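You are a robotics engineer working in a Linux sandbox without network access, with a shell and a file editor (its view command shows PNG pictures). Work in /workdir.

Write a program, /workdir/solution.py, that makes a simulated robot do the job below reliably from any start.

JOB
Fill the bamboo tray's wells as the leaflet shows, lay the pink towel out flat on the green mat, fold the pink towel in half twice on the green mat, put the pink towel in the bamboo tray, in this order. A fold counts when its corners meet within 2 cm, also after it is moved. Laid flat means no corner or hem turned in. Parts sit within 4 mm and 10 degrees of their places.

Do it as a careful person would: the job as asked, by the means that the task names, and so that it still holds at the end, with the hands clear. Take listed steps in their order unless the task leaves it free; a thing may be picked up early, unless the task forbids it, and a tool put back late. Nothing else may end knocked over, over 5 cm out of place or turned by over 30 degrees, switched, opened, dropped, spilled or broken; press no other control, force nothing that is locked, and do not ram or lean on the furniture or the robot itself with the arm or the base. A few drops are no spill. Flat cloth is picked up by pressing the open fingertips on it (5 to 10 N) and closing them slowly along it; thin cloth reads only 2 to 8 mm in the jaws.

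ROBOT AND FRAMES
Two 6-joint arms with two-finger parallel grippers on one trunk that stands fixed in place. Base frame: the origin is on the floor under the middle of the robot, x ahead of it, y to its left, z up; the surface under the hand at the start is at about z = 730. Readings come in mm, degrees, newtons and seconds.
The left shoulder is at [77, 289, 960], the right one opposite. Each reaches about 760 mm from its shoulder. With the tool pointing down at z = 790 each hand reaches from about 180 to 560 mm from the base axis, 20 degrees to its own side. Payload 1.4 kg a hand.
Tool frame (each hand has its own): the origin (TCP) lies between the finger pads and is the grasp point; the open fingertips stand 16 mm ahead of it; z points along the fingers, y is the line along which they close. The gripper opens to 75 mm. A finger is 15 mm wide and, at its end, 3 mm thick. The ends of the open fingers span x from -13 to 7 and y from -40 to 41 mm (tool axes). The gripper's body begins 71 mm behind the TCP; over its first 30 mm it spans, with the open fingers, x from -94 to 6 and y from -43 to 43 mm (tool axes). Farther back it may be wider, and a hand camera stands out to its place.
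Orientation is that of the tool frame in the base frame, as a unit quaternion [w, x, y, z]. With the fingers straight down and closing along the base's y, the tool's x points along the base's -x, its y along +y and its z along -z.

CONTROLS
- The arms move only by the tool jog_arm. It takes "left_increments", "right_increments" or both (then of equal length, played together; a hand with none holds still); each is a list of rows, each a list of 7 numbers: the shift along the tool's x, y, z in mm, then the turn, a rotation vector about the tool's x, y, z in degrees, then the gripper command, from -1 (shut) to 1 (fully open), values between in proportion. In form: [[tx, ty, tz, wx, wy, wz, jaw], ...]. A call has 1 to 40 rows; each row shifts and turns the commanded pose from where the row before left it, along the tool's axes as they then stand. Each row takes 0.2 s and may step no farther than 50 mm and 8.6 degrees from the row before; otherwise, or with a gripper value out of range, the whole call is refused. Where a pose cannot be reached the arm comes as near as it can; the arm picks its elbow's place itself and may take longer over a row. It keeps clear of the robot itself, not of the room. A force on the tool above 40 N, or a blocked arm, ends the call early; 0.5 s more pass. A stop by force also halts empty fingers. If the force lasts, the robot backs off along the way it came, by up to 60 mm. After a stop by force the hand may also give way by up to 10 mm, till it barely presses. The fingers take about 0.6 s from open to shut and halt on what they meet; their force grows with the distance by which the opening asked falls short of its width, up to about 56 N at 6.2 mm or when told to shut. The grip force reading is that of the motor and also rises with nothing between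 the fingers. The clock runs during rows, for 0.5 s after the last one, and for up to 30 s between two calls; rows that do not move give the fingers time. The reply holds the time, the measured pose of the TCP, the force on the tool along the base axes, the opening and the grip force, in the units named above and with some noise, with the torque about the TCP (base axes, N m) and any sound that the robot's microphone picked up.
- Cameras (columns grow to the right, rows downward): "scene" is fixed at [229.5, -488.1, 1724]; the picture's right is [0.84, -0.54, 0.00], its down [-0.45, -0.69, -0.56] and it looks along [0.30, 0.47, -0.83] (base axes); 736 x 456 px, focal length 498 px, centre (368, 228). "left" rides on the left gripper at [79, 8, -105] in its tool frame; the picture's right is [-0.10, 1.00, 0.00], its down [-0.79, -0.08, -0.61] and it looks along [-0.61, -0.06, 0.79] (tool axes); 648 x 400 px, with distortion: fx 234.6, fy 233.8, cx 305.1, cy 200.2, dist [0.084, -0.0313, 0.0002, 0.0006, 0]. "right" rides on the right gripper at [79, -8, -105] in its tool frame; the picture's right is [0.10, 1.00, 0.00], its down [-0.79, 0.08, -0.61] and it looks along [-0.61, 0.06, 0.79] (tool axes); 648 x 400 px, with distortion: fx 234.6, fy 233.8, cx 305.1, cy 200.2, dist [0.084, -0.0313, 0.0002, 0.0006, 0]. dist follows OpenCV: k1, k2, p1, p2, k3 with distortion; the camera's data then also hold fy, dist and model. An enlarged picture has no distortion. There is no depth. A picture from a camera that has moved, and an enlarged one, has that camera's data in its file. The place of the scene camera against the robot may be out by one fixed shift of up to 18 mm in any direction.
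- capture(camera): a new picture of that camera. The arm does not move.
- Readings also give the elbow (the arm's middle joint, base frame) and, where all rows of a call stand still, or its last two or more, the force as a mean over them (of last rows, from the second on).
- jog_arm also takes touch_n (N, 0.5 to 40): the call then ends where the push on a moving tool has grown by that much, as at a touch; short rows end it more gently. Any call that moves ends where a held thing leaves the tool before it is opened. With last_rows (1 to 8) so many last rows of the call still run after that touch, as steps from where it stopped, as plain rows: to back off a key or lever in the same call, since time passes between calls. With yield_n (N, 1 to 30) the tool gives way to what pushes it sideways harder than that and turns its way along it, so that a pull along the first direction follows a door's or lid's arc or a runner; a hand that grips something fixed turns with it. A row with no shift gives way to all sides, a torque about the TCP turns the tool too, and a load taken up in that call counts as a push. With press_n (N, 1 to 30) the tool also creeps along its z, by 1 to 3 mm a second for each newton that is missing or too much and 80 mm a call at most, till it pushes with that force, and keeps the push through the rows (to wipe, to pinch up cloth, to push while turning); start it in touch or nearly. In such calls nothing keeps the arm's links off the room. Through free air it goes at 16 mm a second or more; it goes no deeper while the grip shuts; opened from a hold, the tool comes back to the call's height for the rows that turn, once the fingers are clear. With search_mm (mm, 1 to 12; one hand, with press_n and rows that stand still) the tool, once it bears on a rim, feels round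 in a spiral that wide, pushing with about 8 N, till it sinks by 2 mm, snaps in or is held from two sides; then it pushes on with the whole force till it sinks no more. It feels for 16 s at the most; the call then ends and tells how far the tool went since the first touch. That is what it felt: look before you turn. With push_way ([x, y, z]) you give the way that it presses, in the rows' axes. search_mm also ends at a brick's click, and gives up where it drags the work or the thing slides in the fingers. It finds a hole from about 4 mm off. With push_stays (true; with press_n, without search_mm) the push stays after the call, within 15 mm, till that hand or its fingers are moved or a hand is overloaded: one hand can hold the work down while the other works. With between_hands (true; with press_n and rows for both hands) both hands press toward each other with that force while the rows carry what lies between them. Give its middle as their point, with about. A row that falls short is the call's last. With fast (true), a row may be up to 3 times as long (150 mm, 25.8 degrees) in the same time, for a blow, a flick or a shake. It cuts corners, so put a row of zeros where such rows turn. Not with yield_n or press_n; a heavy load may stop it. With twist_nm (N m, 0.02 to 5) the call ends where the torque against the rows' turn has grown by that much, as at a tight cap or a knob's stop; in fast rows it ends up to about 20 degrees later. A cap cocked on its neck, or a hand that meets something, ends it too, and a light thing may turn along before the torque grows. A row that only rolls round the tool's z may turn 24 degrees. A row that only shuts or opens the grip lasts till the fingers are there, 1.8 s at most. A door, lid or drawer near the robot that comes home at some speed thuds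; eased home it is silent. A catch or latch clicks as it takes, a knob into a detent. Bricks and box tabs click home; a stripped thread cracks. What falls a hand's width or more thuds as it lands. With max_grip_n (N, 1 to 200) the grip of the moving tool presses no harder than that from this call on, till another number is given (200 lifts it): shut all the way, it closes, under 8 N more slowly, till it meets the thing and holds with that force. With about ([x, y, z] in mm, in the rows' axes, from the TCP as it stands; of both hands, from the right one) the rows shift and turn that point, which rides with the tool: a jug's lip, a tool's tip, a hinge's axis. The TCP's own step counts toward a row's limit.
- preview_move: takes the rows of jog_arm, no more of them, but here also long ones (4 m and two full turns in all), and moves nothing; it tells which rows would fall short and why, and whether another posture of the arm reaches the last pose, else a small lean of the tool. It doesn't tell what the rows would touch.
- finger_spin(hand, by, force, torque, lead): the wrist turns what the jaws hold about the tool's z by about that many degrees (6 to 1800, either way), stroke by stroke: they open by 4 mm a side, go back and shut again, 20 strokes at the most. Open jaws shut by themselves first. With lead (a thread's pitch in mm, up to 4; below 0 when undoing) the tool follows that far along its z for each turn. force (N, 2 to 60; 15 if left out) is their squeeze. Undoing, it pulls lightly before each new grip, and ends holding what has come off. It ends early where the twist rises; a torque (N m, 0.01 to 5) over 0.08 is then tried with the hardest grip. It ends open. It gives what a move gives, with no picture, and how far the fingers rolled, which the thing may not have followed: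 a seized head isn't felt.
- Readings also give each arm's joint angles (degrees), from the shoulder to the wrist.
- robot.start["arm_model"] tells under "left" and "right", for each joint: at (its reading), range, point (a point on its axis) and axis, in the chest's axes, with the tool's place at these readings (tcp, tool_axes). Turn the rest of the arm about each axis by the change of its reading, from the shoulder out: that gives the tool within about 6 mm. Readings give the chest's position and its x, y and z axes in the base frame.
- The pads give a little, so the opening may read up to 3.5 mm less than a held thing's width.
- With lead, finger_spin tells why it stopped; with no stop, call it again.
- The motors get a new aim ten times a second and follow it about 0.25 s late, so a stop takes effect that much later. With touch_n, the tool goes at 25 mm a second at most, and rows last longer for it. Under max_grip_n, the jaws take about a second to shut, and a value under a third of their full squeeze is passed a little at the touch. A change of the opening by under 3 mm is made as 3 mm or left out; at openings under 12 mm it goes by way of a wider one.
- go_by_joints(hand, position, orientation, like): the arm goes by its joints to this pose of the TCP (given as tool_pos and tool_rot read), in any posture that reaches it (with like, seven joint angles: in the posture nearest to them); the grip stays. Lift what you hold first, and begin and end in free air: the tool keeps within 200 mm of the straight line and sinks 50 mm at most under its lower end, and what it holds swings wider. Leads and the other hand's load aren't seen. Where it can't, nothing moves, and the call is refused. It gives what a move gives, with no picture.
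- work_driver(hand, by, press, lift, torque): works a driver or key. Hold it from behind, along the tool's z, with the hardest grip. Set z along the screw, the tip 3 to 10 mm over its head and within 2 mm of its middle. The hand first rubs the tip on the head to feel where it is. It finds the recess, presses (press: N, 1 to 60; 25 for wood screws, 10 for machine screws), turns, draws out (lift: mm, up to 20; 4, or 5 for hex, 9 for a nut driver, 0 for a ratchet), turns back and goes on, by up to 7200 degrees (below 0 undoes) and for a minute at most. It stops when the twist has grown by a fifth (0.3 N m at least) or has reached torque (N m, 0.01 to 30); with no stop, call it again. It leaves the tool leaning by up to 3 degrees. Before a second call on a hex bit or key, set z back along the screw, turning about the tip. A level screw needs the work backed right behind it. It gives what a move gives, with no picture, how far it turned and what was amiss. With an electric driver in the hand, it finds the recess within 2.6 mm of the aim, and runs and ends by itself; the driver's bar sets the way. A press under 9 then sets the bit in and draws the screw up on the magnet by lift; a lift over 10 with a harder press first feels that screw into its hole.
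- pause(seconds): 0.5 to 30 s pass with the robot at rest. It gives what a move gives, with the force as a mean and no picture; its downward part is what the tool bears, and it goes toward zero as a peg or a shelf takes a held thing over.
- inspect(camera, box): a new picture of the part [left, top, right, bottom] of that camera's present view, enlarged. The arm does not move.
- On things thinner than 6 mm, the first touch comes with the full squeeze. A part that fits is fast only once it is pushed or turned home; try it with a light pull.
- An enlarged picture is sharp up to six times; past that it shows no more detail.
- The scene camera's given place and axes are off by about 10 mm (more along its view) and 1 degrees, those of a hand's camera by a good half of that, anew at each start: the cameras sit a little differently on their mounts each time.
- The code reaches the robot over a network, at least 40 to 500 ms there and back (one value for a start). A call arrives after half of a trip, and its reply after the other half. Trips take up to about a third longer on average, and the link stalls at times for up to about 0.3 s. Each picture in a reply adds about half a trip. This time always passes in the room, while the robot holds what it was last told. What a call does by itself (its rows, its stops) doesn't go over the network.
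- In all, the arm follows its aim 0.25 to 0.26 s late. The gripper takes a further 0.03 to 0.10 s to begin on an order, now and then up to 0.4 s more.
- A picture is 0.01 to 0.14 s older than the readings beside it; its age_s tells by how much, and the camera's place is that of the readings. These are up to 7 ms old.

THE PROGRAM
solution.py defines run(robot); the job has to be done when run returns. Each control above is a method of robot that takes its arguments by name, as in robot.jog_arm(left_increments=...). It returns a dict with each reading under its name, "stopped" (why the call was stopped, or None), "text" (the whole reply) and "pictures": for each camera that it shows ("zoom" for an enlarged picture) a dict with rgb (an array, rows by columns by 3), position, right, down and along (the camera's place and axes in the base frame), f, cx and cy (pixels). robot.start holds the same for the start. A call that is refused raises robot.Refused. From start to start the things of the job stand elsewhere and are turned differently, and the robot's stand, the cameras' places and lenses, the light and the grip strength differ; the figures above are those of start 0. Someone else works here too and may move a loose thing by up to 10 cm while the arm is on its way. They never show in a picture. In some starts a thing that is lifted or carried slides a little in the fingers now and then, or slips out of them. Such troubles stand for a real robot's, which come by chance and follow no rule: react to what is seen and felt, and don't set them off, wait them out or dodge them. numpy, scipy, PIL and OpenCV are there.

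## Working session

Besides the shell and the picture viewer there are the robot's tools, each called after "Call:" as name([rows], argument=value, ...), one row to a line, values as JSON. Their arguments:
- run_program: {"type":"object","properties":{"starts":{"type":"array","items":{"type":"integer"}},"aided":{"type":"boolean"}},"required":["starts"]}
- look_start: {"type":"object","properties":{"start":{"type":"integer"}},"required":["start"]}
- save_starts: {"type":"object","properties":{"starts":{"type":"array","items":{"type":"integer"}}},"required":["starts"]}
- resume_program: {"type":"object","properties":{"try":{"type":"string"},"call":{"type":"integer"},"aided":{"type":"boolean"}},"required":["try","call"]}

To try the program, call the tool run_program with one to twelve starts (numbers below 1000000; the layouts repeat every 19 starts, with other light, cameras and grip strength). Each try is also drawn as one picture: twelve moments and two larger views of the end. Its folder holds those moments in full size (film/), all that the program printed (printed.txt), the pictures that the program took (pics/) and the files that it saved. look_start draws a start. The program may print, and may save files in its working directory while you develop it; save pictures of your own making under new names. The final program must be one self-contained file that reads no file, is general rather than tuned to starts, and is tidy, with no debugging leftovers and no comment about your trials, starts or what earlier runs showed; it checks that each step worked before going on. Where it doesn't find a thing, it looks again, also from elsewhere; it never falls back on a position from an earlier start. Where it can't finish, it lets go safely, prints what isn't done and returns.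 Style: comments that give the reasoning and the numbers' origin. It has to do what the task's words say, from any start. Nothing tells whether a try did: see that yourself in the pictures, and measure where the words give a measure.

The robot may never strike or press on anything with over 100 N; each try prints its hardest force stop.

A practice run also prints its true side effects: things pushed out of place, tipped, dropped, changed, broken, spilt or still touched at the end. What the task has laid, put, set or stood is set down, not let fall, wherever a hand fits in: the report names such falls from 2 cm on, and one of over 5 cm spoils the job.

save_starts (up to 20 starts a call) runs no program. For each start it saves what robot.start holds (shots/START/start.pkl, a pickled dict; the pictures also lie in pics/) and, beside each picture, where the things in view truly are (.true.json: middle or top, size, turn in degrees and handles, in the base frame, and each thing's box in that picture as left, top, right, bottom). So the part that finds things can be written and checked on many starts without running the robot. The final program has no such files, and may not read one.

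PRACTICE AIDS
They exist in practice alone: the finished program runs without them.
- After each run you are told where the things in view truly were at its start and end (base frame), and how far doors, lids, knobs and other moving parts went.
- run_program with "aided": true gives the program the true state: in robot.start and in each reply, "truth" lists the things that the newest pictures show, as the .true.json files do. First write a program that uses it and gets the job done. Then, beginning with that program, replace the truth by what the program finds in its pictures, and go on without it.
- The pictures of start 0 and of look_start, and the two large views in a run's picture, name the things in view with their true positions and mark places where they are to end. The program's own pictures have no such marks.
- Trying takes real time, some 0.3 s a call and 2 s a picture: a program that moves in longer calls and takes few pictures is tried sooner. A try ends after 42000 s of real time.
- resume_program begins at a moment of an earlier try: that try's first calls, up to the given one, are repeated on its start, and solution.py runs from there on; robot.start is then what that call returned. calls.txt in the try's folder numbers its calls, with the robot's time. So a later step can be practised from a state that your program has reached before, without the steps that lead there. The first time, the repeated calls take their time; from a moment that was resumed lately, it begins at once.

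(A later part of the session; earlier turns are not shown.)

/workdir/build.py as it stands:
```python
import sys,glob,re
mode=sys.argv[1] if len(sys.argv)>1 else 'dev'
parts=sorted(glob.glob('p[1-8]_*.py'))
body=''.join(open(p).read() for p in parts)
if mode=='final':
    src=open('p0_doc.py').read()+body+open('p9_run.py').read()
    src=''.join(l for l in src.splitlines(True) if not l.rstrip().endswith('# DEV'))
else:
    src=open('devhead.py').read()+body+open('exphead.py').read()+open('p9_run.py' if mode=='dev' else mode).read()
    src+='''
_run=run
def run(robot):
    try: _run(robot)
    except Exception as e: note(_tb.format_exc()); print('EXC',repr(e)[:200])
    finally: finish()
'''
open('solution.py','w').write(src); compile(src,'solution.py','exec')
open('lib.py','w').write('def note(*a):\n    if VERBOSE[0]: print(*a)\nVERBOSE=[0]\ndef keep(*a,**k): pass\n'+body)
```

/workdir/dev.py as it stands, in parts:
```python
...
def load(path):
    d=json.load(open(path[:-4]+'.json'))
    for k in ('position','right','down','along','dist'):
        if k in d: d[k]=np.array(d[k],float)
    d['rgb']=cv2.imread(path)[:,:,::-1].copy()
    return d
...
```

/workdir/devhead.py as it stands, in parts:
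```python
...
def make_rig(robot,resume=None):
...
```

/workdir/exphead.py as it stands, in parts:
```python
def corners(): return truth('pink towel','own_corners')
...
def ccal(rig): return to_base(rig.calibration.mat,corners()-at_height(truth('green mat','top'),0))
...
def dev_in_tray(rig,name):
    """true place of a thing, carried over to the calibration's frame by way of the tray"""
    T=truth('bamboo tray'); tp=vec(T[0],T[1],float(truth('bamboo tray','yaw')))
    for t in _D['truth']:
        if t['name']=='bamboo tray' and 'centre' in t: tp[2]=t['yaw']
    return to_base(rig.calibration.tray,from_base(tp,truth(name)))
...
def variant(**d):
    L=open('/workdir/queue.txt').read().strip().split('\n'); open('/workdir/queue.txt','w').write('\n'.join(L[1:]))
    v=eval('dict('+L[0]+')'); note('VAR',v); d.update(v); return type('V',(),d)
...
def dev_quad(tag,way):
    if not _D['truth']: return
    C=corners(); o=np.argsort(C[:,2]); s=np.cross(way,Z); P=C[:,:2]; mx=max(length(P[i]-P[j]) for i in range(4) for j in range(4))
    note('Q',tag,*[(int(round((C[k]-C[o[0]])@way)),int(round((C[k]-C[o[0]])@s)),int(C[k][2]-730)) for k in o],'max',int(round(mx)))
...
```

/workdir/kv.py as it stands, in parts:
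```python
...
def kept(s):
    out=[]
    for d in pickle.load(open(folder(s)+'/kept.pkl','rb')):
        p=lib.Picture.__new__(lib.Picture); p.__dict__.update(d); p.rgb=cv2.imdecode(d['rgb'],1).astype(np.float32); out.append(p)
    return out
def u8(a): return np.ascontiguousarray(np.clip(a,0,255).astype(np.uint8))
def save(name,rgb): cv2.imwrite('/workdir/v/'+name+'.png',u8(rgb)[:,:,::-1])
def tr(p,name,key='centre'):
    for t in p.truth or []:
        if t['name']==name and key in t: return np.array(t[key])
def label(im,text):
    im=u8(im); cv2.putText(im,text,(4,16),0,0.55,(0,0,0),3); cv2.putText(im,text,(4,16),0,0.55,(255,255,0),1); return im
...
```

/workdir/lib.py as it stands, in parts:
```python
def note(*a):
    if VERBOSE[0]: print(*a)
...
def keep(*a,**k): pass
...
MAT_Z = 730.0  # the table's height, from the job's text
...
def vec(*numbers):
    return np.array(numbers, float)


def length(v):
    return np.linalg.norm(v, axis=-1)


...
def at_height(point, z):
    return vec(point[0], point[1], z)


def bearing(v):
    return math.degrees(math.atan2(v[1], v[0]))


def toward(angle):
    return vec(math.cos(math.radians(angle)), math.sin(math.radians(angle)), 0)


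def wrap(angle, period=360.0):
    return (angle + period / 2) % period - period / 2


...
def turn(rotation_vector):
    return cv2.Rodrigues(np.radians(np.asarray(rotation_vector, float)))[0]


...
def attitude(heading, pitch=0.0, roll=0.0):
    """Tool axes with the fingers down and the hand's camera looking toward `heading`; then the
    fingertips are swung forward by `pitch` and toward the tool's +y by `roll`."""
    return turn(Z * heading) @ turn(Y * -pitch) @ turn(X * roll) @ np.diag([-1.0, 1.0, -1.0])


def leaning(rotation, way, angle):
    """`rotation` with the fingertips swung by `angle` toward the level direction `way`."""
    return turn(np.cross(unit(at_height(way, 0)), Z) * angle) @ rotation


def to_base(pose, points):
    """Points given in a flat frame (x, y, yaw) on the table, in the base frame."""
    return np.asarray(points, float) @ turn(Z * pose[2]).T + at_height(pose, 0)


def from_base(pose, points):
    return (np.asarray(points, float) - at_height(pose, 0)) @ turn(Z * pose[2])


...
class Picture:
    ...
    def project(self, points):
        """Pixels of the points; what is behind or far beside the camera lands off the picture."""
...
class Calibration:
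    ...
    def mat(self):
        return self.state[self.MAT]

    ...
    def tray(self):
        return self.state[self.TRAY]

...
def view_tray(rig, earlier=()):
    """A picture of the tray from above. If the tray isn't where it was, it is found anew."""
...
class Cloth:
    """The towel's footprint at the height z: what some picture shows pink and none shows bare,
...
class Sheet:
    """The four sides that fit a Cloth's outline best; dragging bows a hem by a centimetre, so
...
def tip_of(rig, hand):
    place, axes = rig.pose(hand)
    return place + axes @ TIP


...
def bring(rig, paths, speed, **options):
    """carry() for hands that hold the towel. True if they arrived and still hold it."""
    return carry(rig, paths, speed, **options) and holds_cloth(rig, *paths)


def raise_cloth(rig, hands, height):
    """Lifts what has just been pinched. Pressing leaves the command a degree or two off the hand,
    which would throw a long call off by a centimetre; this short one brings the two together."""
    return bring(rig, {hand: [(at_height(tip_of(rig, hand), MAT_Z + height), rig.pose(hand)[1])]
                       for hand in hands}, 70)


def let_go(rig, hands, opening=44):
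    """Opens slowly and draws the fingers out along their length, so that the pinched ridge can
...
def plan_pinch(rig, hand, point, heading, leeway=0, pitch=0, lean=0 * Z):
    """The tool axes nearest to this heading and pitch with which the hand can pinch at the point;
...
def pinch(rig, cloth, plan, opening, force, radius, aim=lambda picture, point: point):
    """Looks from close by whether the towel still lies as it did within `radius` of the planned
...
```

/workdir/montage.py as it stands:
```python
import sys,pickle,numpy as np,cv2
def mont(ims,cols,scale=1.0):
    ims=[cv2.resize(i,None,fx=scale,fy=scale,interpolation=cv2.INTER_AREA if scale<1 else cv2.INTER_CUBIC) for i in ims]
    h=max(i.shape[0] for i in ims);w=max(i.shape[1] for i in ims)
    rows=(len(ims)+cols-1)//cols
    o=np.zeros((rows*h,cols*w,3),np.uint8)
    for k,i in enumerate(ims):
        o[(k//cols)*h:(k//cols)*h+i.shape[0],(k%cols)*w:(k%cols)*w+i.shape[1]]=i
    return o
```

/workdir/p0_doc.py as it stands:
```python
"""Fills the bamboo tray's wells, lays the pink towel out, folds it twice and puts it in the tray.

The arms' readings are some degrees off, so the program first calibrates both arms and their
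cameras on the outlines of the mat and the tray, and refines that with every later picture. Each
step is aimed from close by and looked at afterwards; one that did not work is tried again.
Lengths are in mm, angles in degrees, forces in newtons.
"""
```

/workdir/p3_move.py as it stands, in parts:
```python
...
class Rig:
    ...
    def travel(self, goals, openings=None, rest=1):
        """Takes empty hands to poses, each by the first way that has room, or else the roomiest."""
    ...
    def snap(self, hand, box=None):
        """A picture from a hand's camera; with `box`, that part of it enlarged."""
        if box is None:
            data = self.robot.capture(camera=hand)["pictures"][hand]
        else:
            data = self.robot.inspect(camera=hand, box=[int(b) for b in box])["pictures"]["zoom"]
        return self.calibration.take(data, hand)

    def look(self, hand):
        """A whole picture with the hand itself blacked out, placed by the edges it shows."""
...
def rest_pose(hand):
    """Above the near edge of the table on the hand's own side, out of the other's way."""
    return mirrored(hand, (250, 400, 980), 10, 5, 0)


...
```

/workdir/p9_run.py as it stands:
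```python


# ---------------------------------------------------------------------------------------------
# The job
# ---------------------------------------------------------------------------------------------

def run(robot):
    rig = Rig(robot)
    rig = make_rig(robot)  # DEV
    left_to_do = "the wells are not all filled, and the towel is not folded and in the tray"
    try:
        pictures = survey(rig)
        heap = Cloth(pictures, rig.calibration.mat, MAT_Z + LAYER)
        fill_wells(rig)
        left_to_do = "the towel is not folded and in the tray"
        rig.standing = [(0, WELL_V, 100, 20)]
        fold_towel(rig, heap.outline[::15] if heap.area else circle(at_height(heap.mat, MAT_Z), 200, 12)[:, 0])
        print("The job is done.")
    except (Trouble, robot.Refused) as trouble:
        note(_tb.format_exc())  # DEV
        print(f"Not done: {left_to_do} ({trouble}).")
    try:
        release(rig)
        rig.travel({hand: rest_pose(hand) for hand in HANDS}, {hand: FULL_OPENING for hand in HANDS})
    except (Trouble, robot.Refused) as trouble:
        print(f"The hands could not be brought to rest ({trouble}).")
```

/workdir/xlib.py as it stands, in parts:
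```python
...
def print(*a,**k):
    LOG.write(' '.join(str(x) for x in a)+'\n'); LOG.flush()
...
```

```bash
cd /workdir; cp solution.py sol_082_dev.py; for s in 1 14 17 3 7 8; do echo == $s; ./lg 082_start$s 'SHEET 1|TOWEL seen|shift|pressed|shut| W |HEM|HANG|LEAN' 170 | awk '/HEM/{f=1} f' | awk '/ W /{if($0!~/SHEET/){print;exit}} {print}' | grep -v -e 'SHEET' -e 'pressed.*c[0-9].*1[0-9][0-9]\.' | cut -c1-135 | sed 's/^#[0-9]* [0-9]*s //' | grep -v '^shift.*0\.[0-9]$XX' ; done
```

```text
== 1
HEM -136.2 139.8
PINCH left shut [2.1 3.3 3. ] w 3.6  c3[-10. 118.   3.] c0[ -14. -118.    3.]
shift [0 0] 1.5 0.6
HEM -141.9 141.2
PINCH right shut [ 1.2 -2.1  3.9] w 4.2  c2[ -15. -117.    3.] c1[ -8. 119.   3.]
HANG left c3[  -1.    8. -118.] 118 c0[  -7.    7. -125.] 125
HANG right c1[  -3.  -11. -123.] 124 c2[   3.  -10. -124.] 125
LEAN 29 18
TOWEL seen [[316, 376, 736], [304, -37, 739], [316, -37, 734], [335, 377, 733]] 0.5 top 750.0 sides [413, 13, 414, 19] [413, 
shift [-2  0] 0.5 0.6
PINCH left pressed [-1.5  0.2  5.9] w 54.4  c2[-43. -30.   4.] c1[-54. -30.   9.]
PINCH left shut [-3.1  2.1  6.3] w 10.4  c2[-37. -23.   3.] c1[-45. -28.   7.]
W 8.0 [ 1.5 -1.5 24.3]
== 14
HEM -143.4 135.9
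PINCH left shut [3.  4.3 2.8] w 5.8  c0[ -16. -117.    3.] c3[-10. 117.   4.]
shift [1 1] 1.7 0.5
HEM -146.0 134.7
PINCH right shut [ 0.4 -1.4  3.1] w 5.8  c1[-13. 117.   3.] c2[ -17. -118.    4.]
HANG left c3[  12.    7. -121.] 122 c0[  -7.   12. -124.] 125
HANG right c1[   5.   -8. -122.] 122 c2[  14.  -12. -125.] 126
LEAN 25 22
TOWEL seen [[295, 377, 737], [290, -34, 735], [296, -40, 733], [302, 376, 733]] 0.49 top 764.0 sides [411, 8, 416, 8] [417, 4
shift [1 0] 1.5 0.6
PINCH left pressed [-0.5  0.5  6.6] w 54.0  c2[-53. -36.   3.] c1[-59. -31.   5.]
PINCH left shut [-3.2 -0.   7.2] w 8.8  c2[-53. -14.   3.] c1[-57. -10.  11.]
W 6.0 [-0.8 -1.1 26.5]
== 17
HEM -137.4 139.8
PINCH left shut [1.6 3.2 1.8] w 3.7  c0[ -11. -117.    3.] c3[-12. 119.   3.]
shift [ 0 -3] 0.9 0.5
HEM -139.7 141.4
PINCH right shut [ 1.6 -1.7  2.7] w 4.1  c1[-12. 118.   3.] c2[ -14. -118.    3.]
HANG left c3[   7.    6. -120.] 120 c0[  -9.    5. -121.] 122
HANG right c1[   0.  -13. -121.] 122 c2[  13.  -13. -122.] 123
LEAN 26 15
TOWEL seen [[339, 345, 740], [342, -69, 737], [350, -71, 733], [348, 346, 733]] 0.51 top 764.0 sides [414, 9, 417, 11] [416, 
shift [-1 -1] 1.2 0.6
PINCH left pressed [-0.4 -1.4  6.4] w 53.7  c2[-45. -32.   3.] c1[-53. -30.   7.]
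PINCH left shut [-1.  -1.7  6.8] w 8.8  c2[-44. -11.   2.] c1[-44. -20.   3.]
W 8.2 [-0.  -1.1 24.7]
== 3
HEM -141.0 134.4
PINCH left shut [2.1 3.4 3.3] w 5.5  c0[ -12. -117.    3.] c3[-11. 118.   3.]
shift [-1 -2] 0.6 0.5
HEM -143.3 135.6
PINCH right shut [0.3 0.6 2.9] w 6.6  c2[ -13. -115.    8.] c1[-13. 117.   3.]
HANG left c3[   2.    7. -122.] 122 c0[ -17.   10. -124.] 125
HANG right c1[   4.  -10. -120.] 121 c2[  21.   -8. -121.] 123
LEAN 24 17
TOWEL seen [[338, 355, 738], [339, -57, 736], [346, -61, 733], [347, 354, 733]] 0.49 top 764.0 sides [412, 8, 415, 10] [416, 
shift [-3 -2] 1.0 0.6
PINCH left pressed [-1.2  1.   6.6] w 54.2  c2[-44. -34.   3.] c1[-52. -32.   6.]
PINCH left shut [-3.3 -0.8  7.7] w 9.0  c2[-45. -13.   3.] c1[-52.  -7.   5.]
W 7.0 [-0.2 -2.7 26.6]
== 7
HEM -141.2 134.1
PINCH left shut [4.1 2.9 1.7] w 3.9  c0[ -18. -115.    3.] c3[ -9. 120.   3.]
shift [0 2] 1.4 0.5
HEM -139.9 131.8
PINCH right shut [ 0.2 -1.4  2.7] w 4.3  c2[ -19. -116.    3.] c1[-11. 119.   3.]
HANG left c3[   6.    8. -120.] 120 c0[ -17.   10. -122.] 123
HANG right c1[   5.   -9. -117.] 118 c2[  16.  -18. -122.] 125
LEAN 27 16
TOWEL seen [[341, 360, 736], [324, -47, 733], [331, -53, 733], [352, 358, 733]] 0.5 top 766.0 sides [407, 9, 411, 11] [413, 4
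shift [-1  0] 0.6 0.6
PINCH left pressed [-0.9  0.9  4.8] w 53.8  c2[-47. -33.   3.] c1[-56. -27.   3.]
PINCH left shut [-1.6 -1.3  4.9] w 8.6  c2[-43. -20.   3.] c1[-46. -26.  19.]
W 7.4 [-0.1 -0.2 23.3]
== 8
HEM -136.1 144.6
PINCH left shut [2.7 8.2 3.9] w 5.4  c3[-19. 117.   4.] c0[ -14. -119.    3.]
shift [1 4] 1.4 0.5
HEM -134.1 143.2
PINCH right shut [3.1 4.7 4.6] w 5.4  c2[ -18. -118.    3.] c1[-25. 118.   6.]
HANG left c3[  11.   20. -121.] 123 c0[ -14.   14. -122.] 124
HANG right c2[  12.  -16. -124.] 125 c1[  -1.  -17. -127.] 128
LEAN 24 5
TOWEL seen [[331, 502, 738], [329, 87, 741], [336, 89, 734], [337, 503, 733]] 0.51 top 750.0 sides [415, 10, 414, 7] [413, 41
shift [0 0] 0.4 0.6
PINCH left pressed [ 0.9 -1.4  5.6] w 54.1  c2[-46. -28.   3.] c1[-53. -29.   8.]
PINCH left shut [-1.4 -0.5  6. ] w 10.2  c2[-41. -22.   5.] c1[-46. -26.  14.]
W 8.2 [-0.6 -2.5 24.9]
```

```bash
cd /workdir && cat > t40.py <<'E'
from kv import *
ims=[]
for r in sys.argv[1].split(','):
    K=kept(r); i=[k for k,p in enumerate(K) if p.tag=='unrolled'][0]
    ims.append(np.vstack([label(u8(p.rgb[60:270,170:400]),f'{r[4:]} {p.tag}') for p in (K[i-2],K[i-1])]))
save('a',mont(ims,6))
E
python t40.py 082_start1,082_start14,082_start17,082_start3,082_start7,082_start8
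```

```text
(no output)
```

View /workdir/v/a.png

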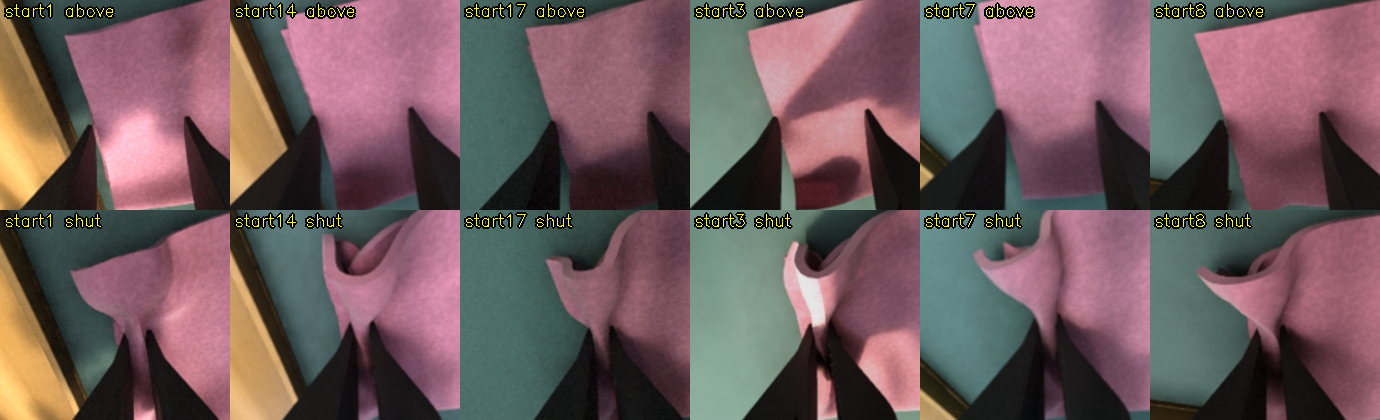

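```bash
cd /workdir && cat > t41.py <<'E'
from kv import *
from lib import *
np.set_printoptions(suppress=True,precision=0,linewidth=200)
def cc(p): return to_base(p.state[36:39],tr(p,'pink towel','own_corners')-at_height(tr(p,'green mat','top'),0))
import re
for r in sys.argv[1].split(','):
    K=kept(r); i=[k for k,p in enumerate(K) if p.tag=='unrolled'][0]
    cl=[p for p in K[:i] if p.tag=='cloth'][-1]
    c=Cloth.__new__(Cloth); c.outline=cl.outline; sh=Sheet(c,Y); A=np.stack([sh.along,sh.across]).T
    C0,C1,C2,C3=(tr(p,'pink towel','own_corners') for p in (cl,K[i-2],K[i-1],K[i]))
    left=sorted(np.argsort(-C0[:,1])[:2],key=lambda k:C0[k,2]); right=[3-k for k in left]; right=[{0:1,1:0,2:3,3:2}[k] for k in left]
    E=cc(cl)
    print(r[4:],'est-true L',(sh.corners[1,0]-E[left[0]])@A,'R',(sh.corners[0,0]-E[right[0]])@A,'| L1 moved shut',(C2-C0)[left[0]]@A,'end',(C3-C0)[left[0]]@A,'| R moved',(C2-C0)[right[0]]@A,(C2-C0)[right[1]]@A,
      '| final-L1start L3',(C3[right[1]]-C0[left[0]])@A,'L4',(C3[right[0]]-C0[left[0]])@A,'hems',np.round([wrap(bearing(h)-bearing(sh.across)) for h in sh.corners[:,1]-sh.corners[:,0]]))
E
python t41.py 082_start1,082_start14,082_start17,082_start3,082_start7,082_start8,080_start6,080_start0
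```

```text
start1 est-true L [ -2. -17.] R [ 0. -9.] | L1 moved shut [-12.  -5.] end [ 7. -9.] | R moved [8. 4.] [4. 8.] | final-L1start L3 [  5. -23.] L4 [ -3. -14.] hems [-2. -1.]
start14 est-true L [-3. -7.] R [ 6. -3.] | L1 moved shut [-19.  -6.] end [ -4. -12.] | R moved [22. -3.] [20. -1.] | final-L1start L3 [ 16. -12.] L4 [ 1. -9.] hems [-2. -1.]
start17 est-true L [-1. -5.] R [ 4. -9.] | L1 moved shut [-22.  -6.] end [-13. -10.] | R moved [20.  0.] [9. 8.] | final-L1start L3 [ 11. -12.] L4 [-7. -7.] hems [ 1. -1.]
start3 est-true L [ 0. -4.] R [ 6. -6.] | L1 moved shut [-20.  -6.] end [ -2. -10.] | R moved [20. -2.] [23. -1.] | final-L1start L3 [21. -9.] L4 [  4. -10.] hems [-2. -2.]
start7 est-true L [ 2. -9.] R [ 3. -6.] | L1 moved shut [-25.  -6.] end [-13. -12.] | R moved [11.  4.] [-1.  8.] | final-L1start L3 [ 14. -10.] L4 [-1. -9.] hems [-3. -0.]
start8 est-true L [-1. -4.] R [-1. -8.] | L1 moved shut [-14.  -6.] end [-1. -8.] | R moved [7. 4.] [5. 6.] | final-L1start L3 [ 9. -5.] L4 [-7. -4.] hems [2. 1.]
start6 est-true L [ 3. -4.] R [ 1. -7.] | L1 moved shut [-9. -4.] end [-0. -7.] | R moved [-1.  6.] [-4.  8.] | final-L1start L3 [8. 1.] L4 [-6. -1.] hems [-1. -1.]
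start0 est-true L [ 2. -6.] R [11. -5.] | L1 moved shut [-17.  -5.] end [-10.  -9.] | R moved [6. 4.] [6. 6.] | final-L1start L3 [-72.  -3.] L4 [-86.   1.] hems [-3. -2.]
```

```bash
cd /workdir; cat > t42.py <<'E'
from kv import *
from lib import *
ims=[]
for r in sys.argv[1].split(','):
    K=kept(r); i=[k for k,p in enumerate(K) if p.tag=='cloth'][-1]; row=[]
    for p in (K[i-2],K[i-1]):
        T=p.state[39:42]; P=to_base(T,[(u,v,750) for u in(-115,115) for v in(-170,170)]); px=p.project(P); lo=np.clip(px.min(0),0,None).astype(int); hi=px.max(0).astype(int)
        im=u8(p.rgb[lo[1]:hi[1],lo[0]:hi[0]]); s=230/max(im.shape[:2]); im=cv2.resize(im,None,fx=s,fy=s); o=np.zeros((230,230,3),np.uint8); o[:im.shape[0],:im.shape[1]]=im; row.append(label(o,r[4:]))
    ims.append(np.vstack(row))
save('a',mont(ims,6))
E
python t42.py 082_start1,082_start14,082_start17,082_start3,082_start7,082_start8; for s in 1 14 17 3 7 8; do ./lg 082_start$s 'PINCH|Q set' 120 | tail -2 | head -1; done; ./lg 082_start7 '^#(28[4-9]|29[0-9]|30[01]) ' 140
```

```text
#381 703s PINCH right shut [ 6.6 16.5 12.3] w 12.8  c2[-81. 140.  21.]
#330 590s PINCH right shut [ 6.9 12.9 12.4] w 9.0  c2[-77. 147.  21.] c3[-79. 148.   3.]
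#361 600s PINCH right shut [ 2.6 11.5  9. ] w 13.9  c3[-74. 150.   3.] c0[-83. 148.   8.]
#305 543s PINCH right shut [ 5.2 13.5 10.4] w 12.9  c3[-81. 137.   3.] c0[-88. 135.   8.]
#294 490s PINCH right shut [ 9.2 16.8 10.7] w 12.1  c3[-85. 135.   3.] c0[-96. 134.   7.]
#357 739s PINCH right shut [ 1.4 12.3  6.9] w 12.6  c2[-64. 146.  21.] c3[-66. 153.   3.]
#284 472s   jog 12  l [261.7, 404.3, 982.1] F[2.7, -0.1, 1.3] w74.9 g0.0 
#285 478s   jog 24  r [379.7, 167.6, 847.2] F[-3.5, -5.2, 0.3] w74.9 g0.0 
#286 478s shift [ 2 -1] 0.7 0.6
#287 480s   jog 6  r [382.1, 172.2, 776.1] F[0.0, 0.1, 1.5] w64.0 g0.1 
#288 481s   jog 1  r [380.3, 167.2, 771.3] F[3.3, 5.3, -0.6] w64.0 g0.0 
#289 482s   jog 2  r [384.8, 173.9, 778.7] F[-1.2, -2.2, -0.7] w64.0 g0.1 
#291 485s   jog 8 {'press_n': 8, 'push_way': [0.262, -0.224, 0.939]} r [383.5, 171.3, 757.7] F[-1.1, -1.5, 8.3] w64.0 g0.1 
#292 487s   jog 8 {'press_n': 8, 'push_way': [0.255, -0.21, 0.944]} r [383.4, 171.3, 757.5] F[-0.8, -0.6, 9.6] w64.0 g0.1 
#292 487s PINCH right pressed [1.2 1.4 9.6] w 64.0 
#293 490s   jog 8 {'press_n': 8, 'push_way': [0.255, -0.21, 0.944]} r [391.2, 185.7, 758.5] F[1.7, 1.5, 10.0] w12.1 g44.0 
#294 490s PINCH right shut [ 9.2 16.8 10.7] w 12.1  c3[-85. 135.   3.] c0[-96. 134.   7.]
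#295 492s   jog 4  r [385.7, 177.3, 772.1] F[3.9, 5.0, -1.1] w11.7 g42.3 
#296 501s   jog 40  r [411.1, -292.8, 866.1] F[-2.9, -0.2, -0.8] w11.3 g39.9 
#297 505s   jog 17  r [436.3, -215.8, 862.2] F[3.2, 0.7, -0.9] w10.1 g56.3 
#298 508s   jog 12  r [500.9, -194.0, 771.7] F[-4.7, -1.4, 1.5] w10.1 g55.9 
#298 508s Q set down (0, 0, 8) (-15, -12, 13) (8, 0, 25) (-4, -3, 26) max 27
#299 510s   jog 3  r [502.9, -192.2, 770.0] F[-4.6, -2.8, 0.8] w44.1 g0.1 
#300 512s   jog 8  r [510.8, -190.5, 830.0] F[1.5, -0.1, -1.7] w44.1 g0.1 
#301 514s   jog 5  r [507.2, -190.7, 905.5] F[5.7, 1.8, 0.5] w44.1 g0.0 
```

View /workdir/v/a.png

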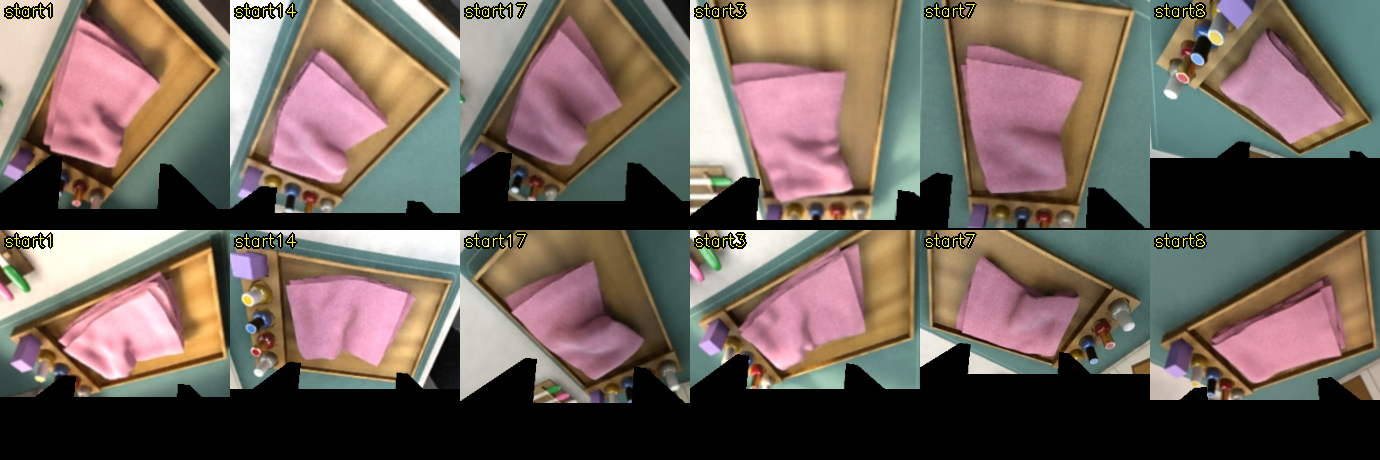

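```bash
cd /workdir && cat > exp_put.py <<'E'
def last_cloth(run,call,rig,z):
    K=_pk.load(open(f'/workdir/runs/{run}/kept.pkl','rb')); d=[k for k in K if k['tag']=='cloth' and k['n']<=call][-1]
    c=Cloth.__new__(Cloth); c.outline=d['outline']; c.area=d['area']; c.z=d['outline'][0,2]; c.mat=rig.calibration.mat.copy(); return c
def run(robot):
    V=variant(run='082_start7',call=283,hang=12,top=205,inset=20,opening=64,force=8,lay=12,path=0)
    rig=make_rig(robot,(V.run,V.call)); cloth=last_cloth(V.run,V.call,rig,16); packet=Sheet(cloth,Y); tray=rig.calibration.tray
    hand='right'; plan=plan_pinch(rig,hand,packet.corners[0].mean(0)+V.inset*packet.along,bearing(packet.across),lean=12*packet.along)
    goal,heading,first=to_base(tray,(0,-26,MAT_Z)),tray[2]+90,bearing(-packet.along)
    rig.travel({'left':rest_pose('left')})
    pinch(rig,cloth,plan,V.opening,V.force,200); dev_quad('shut',packet.along); raise_cloth(rig,[hand],35)
    def stage(hems,angle,ahead,z,lean=12): return (at_height(hems+ahead*toward(angle),MAT_Z+z),leaning(attitude(angle+90),-toward(angle),lean))
    start,end=packet.corners[1].mean(0),goal-106*toward(heading); f=5
    bring(rig,{hand:[stage(start,first,130,90),stage(start,first,80,150),stage(start,first,50,V.top,V.hang)]},110)
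    bring(rig,{hand:[stage(end,heading,-25,V.top,V.hang)]},150,rest=3)
    note('HANG',rig.width[hand],[((c-tip_of(rig,hand))@turn(Z*heading)).round() for c in ccal(rig)])
    P=[((0,165,V.hang),(30,135,(V.hang+V.lay)/2),(75,100,V.lay),(125,52,V.lay),(150,16,V.lay)),
       ((-15,175,V.hang),(45,140,V.hang),(90,105,V.lay),(135,55,V.lay),(160,16,V.lay))][V.path]
    bring(rig,{hand:[stage(end,heading,a,f+z,l) for a,z,l in P]},90,rest=1)
    dev_quad('set down',-toward(heading)); let_go(rig,[hand]); keep('end',rig.snap(hand)); dev_quad('free',-toward(heading))
    p=view_tray(rig); keep('tray',p); note('MID',from_base(tray,dev_in_tray(rig,'pink towel')),from_base(tray,ccal(rig).mean(0)))
E
python build.py exp_put.py; printf 'hang=12\nhang=-35\nhang=12,path=1,lay=35\n' > queue.txt
```

```text
(no output)
```

Call:
resume_program(try="082_start7", call=283, aided=true)

```text
start 7: the program ran to its end; ended at 519 s after 19 calls; force stops 0; side effects: none; picture: runs/083_start7/film.png
truly, at the start (base frame, mm): base coat bottle middle [501.0, -246.0, 772.0], turned -76.0 degrees; colour coat bottle middle [426.0, -213.0, 772.0], turned -76.0 degrees; gloss coat bottle middle [351.0, -181.0, 772.0], turned -76.0 degrees; nail oil bottle middle [481.0, -148.0, 772.0], turned -76.0 degrees; sanding block middle [370.0, -277.0, 772.0], turned -76.0 degrees; pink towel middle [501.0, 299.0, 754.0], its own corners [[580.0, 365.0, 733.0], [453.0, 321.0, 733.0], [381.0, 274.0, 733.0], [647.0, 277.0, 737.0]], 26% lying open; green mat top [560.0, 65.0, 730.0], turned 90.0 degrees; bamboo tray top [429.0, -213.0, 735.0], turned -76.0 degrees; swatch stick middle [524.0, -468.0, 748.0], turned 89.0 degrees; swatch stick middle [558.0, -468.0, 748.0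], turned 90.0 degrees; swatch stick middle [591.0, -468.0, 748.0], turned 91.0 degrees; bamboo tray middle [455.0, -206.0, 743.0], turned -76.0 degrees; stick rest middle [610.0, -470.0, 737.0], turned -90.0 degrees; swatch stick middle [629.0, -468.0, 748.0], turned 89.0 degrees; fan stand middle [575.0, -685.0, 762.0], turned -90.0 degrees
truly, at the end (base frame, mm): base coat bottle middle [568.0, -97.0, 775.0], turned -76.0 degrees; colour coat bottle middle [579.0, -135.0, 775.0], turned -76.0 degrees; gloss coat bottle middle [588.0, -175.0, 775.0], turned -76.0 degrees; nail oil bottle middle [598.0, -212.0, 775.0], turned -76.0 degrees; sanding block middle [606.0, -249.0, 775.0], turned -75.0 degrees; pink towel middle [415.0, -216.0, 748.0], its own corners [[355.0, -317.0, 738.0], [325.0, -307.0, 751.0], [353.0, -316.0, 755.0], [350.0, -294.0, 738.0]], 26% lying open; green mat top [560.0, 65.0, 730.0], turned 90.0 degrees; bamboo tray top [430.0, -213.0, 735.0], turned -76.0 degrees; bamboo tray middle [455.0, -206.0, 743.0], turned -76.0 degrees; swatch stick middle [524.0, -468.0, 748.0], turned 89.0 degrees; swatch stick middle [558.0, -468.0, 748.0], turned 90.0 degrees
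```

Call:
resume_program(try="082_start7", call=283, aided=true)

```text
start 7: the program ran to its end; ended at 497 s after 12 calls; force stops 0; side effects: mani towel is still touched; picture: runs/084_start7/film.png
truly, at the start (base frame, mm): base coat bottle middle [501.0, -246.0, 772.0], turned -76.0 degrees; colour coat bottle middle [426.0, -213.0, 772.0], turned -76.0 degrees; gloss coat bottle middle [351.0, -181.0, 772.0], turned -76.0 degrees; nail oil bottle middle [481.0, -148.0, 772.0], turned -76.0 degrees; sanding block middle [370.0, -277.0, 772.0], turned -76.0 degrees; pink towel middle [501.0, 299.0, 754.0], its own corners [[580.0, 365.0, 733.0], [453.0, 321.0, 733.0], [381.0, 274.0, 733.0], [647.0, 277.0, 737.0]], 26% lying open; green mat top [560.0, 65.0, 730.0], turned 90.0 degrees; bamboo tray top [429.0, -213.0, 735.0], turned -76.0 degrees; swatch stick middle [524.0, -468.0, 748.0], turned 89.0 degrees; swatch stick middle [558.0, -468.0, 748.0], turned 90.0 degrees; swatch stick middle [591.0, -468.0, 748.0], turned 91.0 degrees; bamboo tray middle [455.0, -206.0, 743.0], turned -76.0 degrees; stick rest middle [610.0, -470.0, 737.0], turned -90.0 degrees; swatch stick middle [629.0, -468.0, 748.0], turned 89.0 degrees; fan stand middle [575.0, -685.0, 762.0], turned -90.0 degrees
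truly, at the end (base frame, mm): base coat bottle middle [568.0, -97.0, 775.0], turned -76.0 degrees; colour coat bottle middle [579.0, -135.0, 775.0], turned -76.0 degrees; gloss coat bottle middle [588.0, -175.0, 775.0], turned -76.0 degrees; nail oil bottle middle [598.0, -212.0, 775.0], turned -76.0 degrees; sanding block middle [606.0, -249.0, 775.0], turned -75.0 degrees; pink towel middle [393.0, 239.0, 746.0], its own corners [[328.0, 329.0, 737.0], [341.0, 355.0, 746.0], [342.0, 340.0, 751.0], [339.0, 328.0, 733.0]], 24% lying open; green mat top [560.0, 65.0, 730.0], turned 90.0 degrees; bamboo tray top [430.0, -213.0, 735.0], turned -76.0 degrees; bamboo tray middle [455.0, -206.0, 743.0], turned -76.0 degrees
EXC Trouble("the towel's way is out of the right arm's reach")
```

Call:
resume_program(try="082_start7", call=283, aided=true)

```text
start 7: the program ran to its end; ended at 527 s after 21 calls; force stops 0; side effects: none; picture: runs/085_start7/film.png
truly, at the start (base frame, mm): base coat bottle middle [501.0, -246.0, 772.0], turned -76.0 degrees; colour coat bottle middle [426.0, -213.0, 772.0], turned -76.0 degrees; gloss coat bottle middle [351.0, -181.0, 772.0], turned -76.0 degrees; nail oil bottle middle [481.0, -148.0, 772.0], turned -76.0 degrees; sanding block middle [370.0, -277.0, 772.0], turned -76.0 degrees; pink towel middle [501.0, 299.0, 754.0], its own corners [[580.0, 365.0, 733.0], [453.0, 321.0, 733.0], [381.0, 274.0, 733.0], [647.0, 277.0, 737.0]], 26% lying open; green mat top [560.0, 65.0, 730.0], turned 90.0 degrees; bamboo tray top [429.0, -213.0, 735.0], turned -76.0 degrees; swatch stick middle [524.0, -468.0, 748.0], turned 89.0 degrees; swatch stick middle [558.0, -468.0, 748.0], turned 90.0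 degrees; swatch stick middle [591.0, -468.0, 748.0], turned 91.0 degrees; bamboo tray middle [455.0, -206.0, 743.0], turned -76.0 degrees; stick rest middle [610.0, -470.0, 737.0], turned -90.0 degrees; swatch stick middle [629.0, -468.0, 748.0], turned 89.0 degrees; fan stand middle [575.0, -685.0, 762.0], turned -90.0 degrees
truly, at the end (base frame, mm): base coat bottle middle [568.0, -97.0, 775.0], turned -76.0 degrees; colour coat bottle middle [579.0, -135.0, 775.0], turned -76.0 degrees; gloss coat bottle middle [588.0, -175.0, 775.0], turned -76.0 degrees; nail oil bottle middle [598.0, -212.0, 775.0], turned -76.0 degrees; sanding block middle [606.0, -249.0, 775.0], turned -75.0 degrees; pink towel middle [433.0, -209.0, 748.0], its own corners [[381.0, -308.0, 738.0], [350.0, -305.0, 748.0], [377.0, -312.0, 754.0], [353.0, -289.0, 738.0]], 27% lying open; green mat top [560.0, 65.0, 730.0], turned 90.0 degrees; bamboo tray top [430.0, -213.0, 735.0], turned -76.0 degrees; bamboo tray middle [455.0, -206.0, 743.0], turned -76.0 degrees; swatch stick middle [524.0, -468.0, 748.0], turned 89.0 degrees; swatch stick middle [558.0, -468.0, 748.0], turned 90.0 degrees
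```

```bash
cd /workdir; ./last 3 'VAR| Q |HANG|MID|shut|Error|Trouble|real' 200 | sed 's/array//g'
```

```text
== 083_start7
#0 0s VAR {'hang': 12}
#292 488s PINCH right shut [ 7.7 15.9  9.8] w 12.1  c3[-83. 137.   3.] c0[-93. 135.   7.]
#292 488s Q shut (0, 0, 3) (-1, -11, 7) (27, -1, 15) (13, 2, 21) max 30
#295 499s HANG 10.5 [([   6.,  -88., -151.]), ([ -24.,  -68., -171.]), ([ -35.,  -86., -138.]), ([  31.,  -56., -178.])]
#296 503s Q set down (0, 0, 8) (-1, 24, 8) (26, 18, 21) (2, 1, 25) max 32
#300 514s Q free (0, 0, 8) (-1, 24, 8) (26, 17, 21) (2, 1, 25) max 32
#302 519s MID [  0.3 -41.6 748. ] [  72.1 -131.   745.5]
#302 519s real time 938.6
== 084_start7
#0 0s VAR {'hang': -35}
#294 496s PINCH right shut [ 6.3 15.9 10.7] w 12.5  c3[-80. 139.   3.] c0[-91. 138.   7.]
#294 496s Q shut (0, 0, 3) (-1, -11, 7) (27, -1, 16) (12, 2, 21) max 30
    raise Trouble(f"the towel's way is out of the {hand} arm's reach")
<run_path>.Trouble: the towel's way is out of the right arm's reach
#295 497s real time 68.6
== 085_start7
#0 0s VAR {'hang': 12, 'path': 1, 'lay': 35}
#294 495s PINCH right shut [ 7.4 16.2 10.9] w 12.5  c3[-82. 137.   3.] c0[-93. 135.   7.]
#294 495s Q shut (0, 0, 3) (-1, -11, 7) (27, -1, 16) (12, 2, 21) max 30
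#297 507s HANG 10.1 [([  18.,  -84., -154.]), ([ -22.,  -69., -169.]), ([ -26.,  -86., -140.]), ([  20.,  -56., -183.])]
#298 511s Q set down (0, 0, 8) (21, 25, 8) (28, 11, 18) (4, -4, 24) max 34
#302 522s Q free (0, 0, 8) (22, 26, 8) (29, 11, 18) (5, -3, 24) max 34
#304 527s MID [ -1.9 -22.4 748. ] [  72.1 -110.9  744.5]
#304 527s real time 175.5
```

```bash
cd /workdir; cat >> exphead.py <<'E'
def last_cloth(run,call,rig):
    K=_pk.load(open(f'/workdir/runs/{run}/kept.pkl','rb')); d=[k for k in K if k['tag']=='cloth' and k['n']<=call][-1]
    c=Cloth.__new__(Cloth); c.outline=d['outline']; c.area=d['area']; c.z=d['outline'][0,2]; c.mat=rig.calibration.mat.copy(); return c
def layers(): 
    if 'order' not in _D: _D['order']=np.argsort(corners()[:,2])
    return _D['order']
def lq(tag,way):
    C=corners(); o=layers(); s=np.cross(way,Z); P=C[:,:2]; mx=max(length(P[i]-P[j]) for i in range(4) for j in range(4))
    note('Q',tag,*[(int(round((C[k]-C[o[0]])@way)),int(round((C[k]-C[o[0]])@s)),int(C[k][2]-730)) for k in o],'max',int(round(mx)))
E
cat > exp_hem.py <<'E'
def run(robot):
    V=variant(run='082_start7',call=283,top=215,inset=27,opening=64,force=8,lean=12,lay=12,side=0,zend=22)
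    rig=make_rig(robot,(V.run,V.call)); cloth=last_cloth(V.run,V.call,rig); packet=Sheet(cloth,Y)
    rig.look('left'); layers(); al=packet.along; lq('before',al)
    hand='left'; plan=plan_pinch(rig,hand,packet.corners[1].mean(0)-V.inset*al-V.side*packet.across,bearing(packet.across),lean=-V.lean*al)
    first=bearing(al)
    pinch(rig,cloth,plan,V.opening,V.force,200); lq('shut',al); raise_cloth(rig,[hand],35)
    def stage(tail,angle,ahead,z,lean=V.lean): return (at_height(tail+ahead*toward(angle),MAT_Z+z),leaning(attitude(angle-90),-toward(angle),lean))
    start=packet.corners[0].mean(0); end=start+vec(30,-30,0); heading=first
    bring(rig,{hand:[stage(start,first,140,90),stage(start,first,90,155),stage(start,first,50,V.top)]},110,rest=2)
    keep('hang',rig.snap(hand)); note('HANG',rig.width[hand],[((c-tip_of(rig,hand))@turn(Z*heading)).round() for c in ccal(rig)[layers()]])
    P=((0,V.top,V.lean),(10,170,V.lean),(40,135,V.lean),(85,100,V.lay),(135,55,V.lay),(160,V.zend,V.lay))
    bring(rig,{hand:[stage(end,heading,a,z,l) for a,z,l in P]},100,rest=1)
    lq('set down',al); let_go(rig,[hand],54); keep('end',rig.snap(hand)); lq('free',al); note('TIP',tip_of(rig,hand),ccal(rig)[layers()[0]],end)
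E
python build.py exp_hem.py; printf 'inset=27\ninset=32,opening=74\ninset=14,opening=44,lean=18\n' > queue.txt
```

```text
(no output)
```

Call:
resume_program(try="082_start7", call=283, aided=true)

```text
start 7: the program ran to its end; ended at 503 s after 19 calls; force stops 0; side effects: none; picture: runs/086_start7/film.png
truly, at the start (base frame, mm): base coat bottle middle [501.0, -246.0, 772.0], turned -76.0 degrees; colour coat bottle middle [426.0, -213.0, 772.0], turned -76.0 degrees; gloss coat bottle middle [351.0, -181.0, 772.0], turned -76.0 degrees; nail oil bottle middle [481.0, -148.0, 772.0], turned -76.0 degrees; sanding block middle [370.0, -277.0, 772.0], turned -76.0 degrees; pink towel middle [501.0, 299.0, 754.0], its own corners [[580.0, 365.0, 733.0], [453.0, 321.0, 733.0], [381.0, 274.0, 733.0], [647.0, 277.0, 737.0]], 26% lying open; green mat top [560.0, 65.0, 730.0], turned 90.0 degrees; bamboo tray top [429.0, -213.0, 735.0], turned -76.0 degrees; swatch stick middle [524.0, -468.0, 748.0], turned 89.0 degrees; swatch stick middle [558.0, -468.0, 748.0], turned 90.0 degrees; swatch stick middle [591.0, -468.0, 748.0], turned 91.0 degrees; bamboo tray middle [455.0, -206.0, 743.0], turned -76.0 degrees; stick rest middle [610.0, -470.0, 737.0], turned -90.0 degrees; swatch stick middle [629.0, -468.0, 748.0], turned 89.0 degrees; fan stand middle [575.0, -685.0, 762.0], turned -90.0 degrees
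truly, at the end (base frame, mm): base coat bottle middle [568.0, -97.0, 775.0], turned -76.0 degrees; colour coat bottle middle [579.0, -135.0, 775.0], turned -76.0 degrees; gloss coat bottle middle [588.0, -175.0, 775.0], turned -76.0 degrees; nail oil bottle middle [598.0, -212.0, 775.0], turned -76.0 degrees; sanding block middle [606.0, -249.0, 775.0], turned -75.0 degrees; pink towel middle [423.0, 224.0, 743.0], its own corners [[373.0, 328.0, 735.0], [377.0, 345.0, 742.0], [377.0, 332.0, 748.0], [382.0, 319.0, 733.0]], 27% lying open; green mat top [560.0, 65.0, 730.0], turned 90.0 degrees; bamboo tray top [430.0, -213.0, 735.0], turned -76.0 degrees; swatch stick middle [524.0, -468.0, 748.0], turned 89.0 degrees; swatch stick middle [558.0, -468.0, 748.0], turned 90.0 degrees; bamboo tray middle [455.0, -206.0, 743.0], turned -76.0 degrees; swatch stick middle [591.0, -468.0, 748.0], turned 91.0 degrees; stick rest middle [610.0, -470.0, 737.0], turned -90.0 degrees; swatch stick middle [629.0, -468.0, 748.0], turned 89.0 degrees
```

Call:
resume_program(try="082_start7", call=283, aided=true)

```text
start 7: the program ran to its end; ended at 504 s after 19 calls; force stops 0; side effects: none; picture: runs/087_start7/film.png
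truly, at the start (base frame, mm): base coat bottle middle [501.0, -246.0, 772.0], turned -76.0 degrees; colour coat bottle middle [426.0, -213.0, 772.0], turned -76.0 degrees; gloss coat bottle middle [351.0, -181.0, 772.0], turned -76.0 degrees; nail oil bottle middle [481.0, -148.0, 772.0], turned -76.0 degrees; sanding block middle [370.0, -277.0, 772.0], turned -76.0 degrees; pink towel middle [501.0, 299.0, 754.0], its own corners [[580.0, 365.0, 733.0], [453.0, 321.0, 733.0], [381.0, 274.0, 733.0], [647.0, 277.0, 737.0]], 26% lying open; green mat top [560.0, 65.0, 730.0], turned 90.0 degrees; bamboo tray top [429.0, -213.0, 735.0], turned -76.0 degrees; swatch stick middle [524.0, -468.0, 748.0], turned 89.0 degrees; swatch stick middle [558.0, -468.0, 748.0], turned 90.0 degrees; swatch stick middle [591.0, -468.0, 748.0], turned 91.0 degrees; bamboo tray middle [455.0, -206.0, 743.0], turned -76.0 degrees; stick rest middle [610.0, -470.0, 737.0], turned -90.0 degrees; swatch stick middle [629.0, -468.0, 748.0], turned 89.0 degrees; fan stand middle [575.0, -685.0, 762.0], turned -90.0 degrees
truly, at the end (base frame, mm): base coat bottle middle [568.0, -97.0, 775.0], turned -76.0 degrees; colour coat bottle middle [579.0, -135.0, 775.0], turned -76.0 degrees; gloss coat bottle middle [588.0, -175.0, 775.0], turned -76.0 degrees; nail oil bottle middle [598.0, -212.0, 775.0], turned -76.0 degrees; sanding block middle [606.0, -249.0, 775.0], turned -75.0 degrees; pink towel middle [423.0, 235.0, 742.0], its own corners [[370.0, 335.0, 737.0], [376.0, 354.0, 744.0], [376.0, 343.0, 748.0], [374.0, 329.0, 733.0]], 27% lying open; green mat top [560.0, 65.0, 730.0], turned 90.0 degrees; bamboo tray top [430.0, -213.0, 735.0], turned -76.0 degrees; swatch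 stick middle [524.0, -468.0, 748.0], turned 89.0 degrees; swatch stick middle [558.0, -468.0, 748.0], turned 90.0 degrees; bamboo tray middle [455.0, -206.0, 743.0], turned -76.0 degrees; swatch stick middle [591.0, -468.0, 748.0], turned 91.0 degrees; stick rest middle [610.0, -470.0, 737.0], turned -90.0 degrees; swatch stick middle [629.0, -468.0, 748.0], turned 89.0 degrees
```

Call:
resume_program(try="082_start7", call=283, aided=true)

```text
start 7: the program ran to its end; ended at 501 s after 18 calls; force stops 0; side effects: none; picture: runs/088_start7/film.png
truly, at the start (base frame, mm): base coat bottle middle [501.0, -246.0, 772.0], turned -76.0 degrees; colour coat bottle middle [426.0, -213.0, 772.0], turned -76.0 degrees; gloss coat bottle middle [351.0, -181.0, 772.0], turned -76.0 degrees; nail oil bottle middle [481.0, -148.0, 772.0], turned -76.0 degrees; sanding block middle [370.0, -277.0, 772.0], turned -76.0 degrees; pink towel middle [501.0, 299.0, 754.0], its own corners [[580.0, 365.0, 733.0], [453.0, 321.0, 733.0], [381.0, 274.0, 733.0], [647.0, 277.0, 737.0]], 26% lying open; green mat top [560.0, 65.0, 730.0], turned 90.0 degrees; bamboo tray top [429.0, -213.0, 735.0], turned -76.0 degrees; swatch stick middle [524.0, -468.0, 748.0], turned 89.0 degrees; swatch stick middle [558.0, -468.0, 748.0], turned 90.0 degrees; swatch stick middle [591.0, -468.0, 748.0], turned 91.0 degrees; bamboo tray middle [455.0, -206.0, 743.0], turned -76.0 degrees; stick rest middle [610.0, -470.0, 737.0], turned -90.0 degrees; swatch stick middle [629.0, -468.0, 748.0], turned 89.0 degrees; fan stand middle [575.0, -685.0, 762.0], turned -90.0 degrees
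truly, at the end (base frame, mm): base coat bottle middle [568.0, -97.0, 775.0], turned -76.0 degrees; colour coat bottle middle [579.0, -135.0, 775.0], turned -76.0 degrees; gloss coat bottle middle [588.0, -175.0, 775.0], turned -76.0 degrees; nail oil bottle middle [598.0, -212.0, 775.0], turned -76.0 degrees; sanding block middle [606.0, -249.0, 775.0], turned -75.0 degrees; pink towel middle [431.0, 190.0, 747.0], its own corners [[354.0, 266.0, 733.0], [368.0, 303.0, 736.0], [371.0, 300.0, 741.0], [357.0, 150.0, 746.0]], 26% lying open; green mat top [560.0, 65.0, 730.0], turned 90.0 degrees; bamboo tray top [430.0, -213.0, 735.0], turned -76.0 degrees; swatch stick middle [524.0, -468.0, 748.0], turned 89.0 degrees; swatch stick middle [558.0, -468.0, 748.0], turned 90.0 degrees; bamboo tray middle [455.0, -206.0, 743.0], turned -76.0 degrees; swatch stick middle [591.0, -468.0, 748.0], turned 91.0 degrees; stick rest middle [610.0, -470.0, 737.0], turned -90.0 degrees; swatch stick middle [629.0, -468.0, 748.0], turned 89.0 degrees
```

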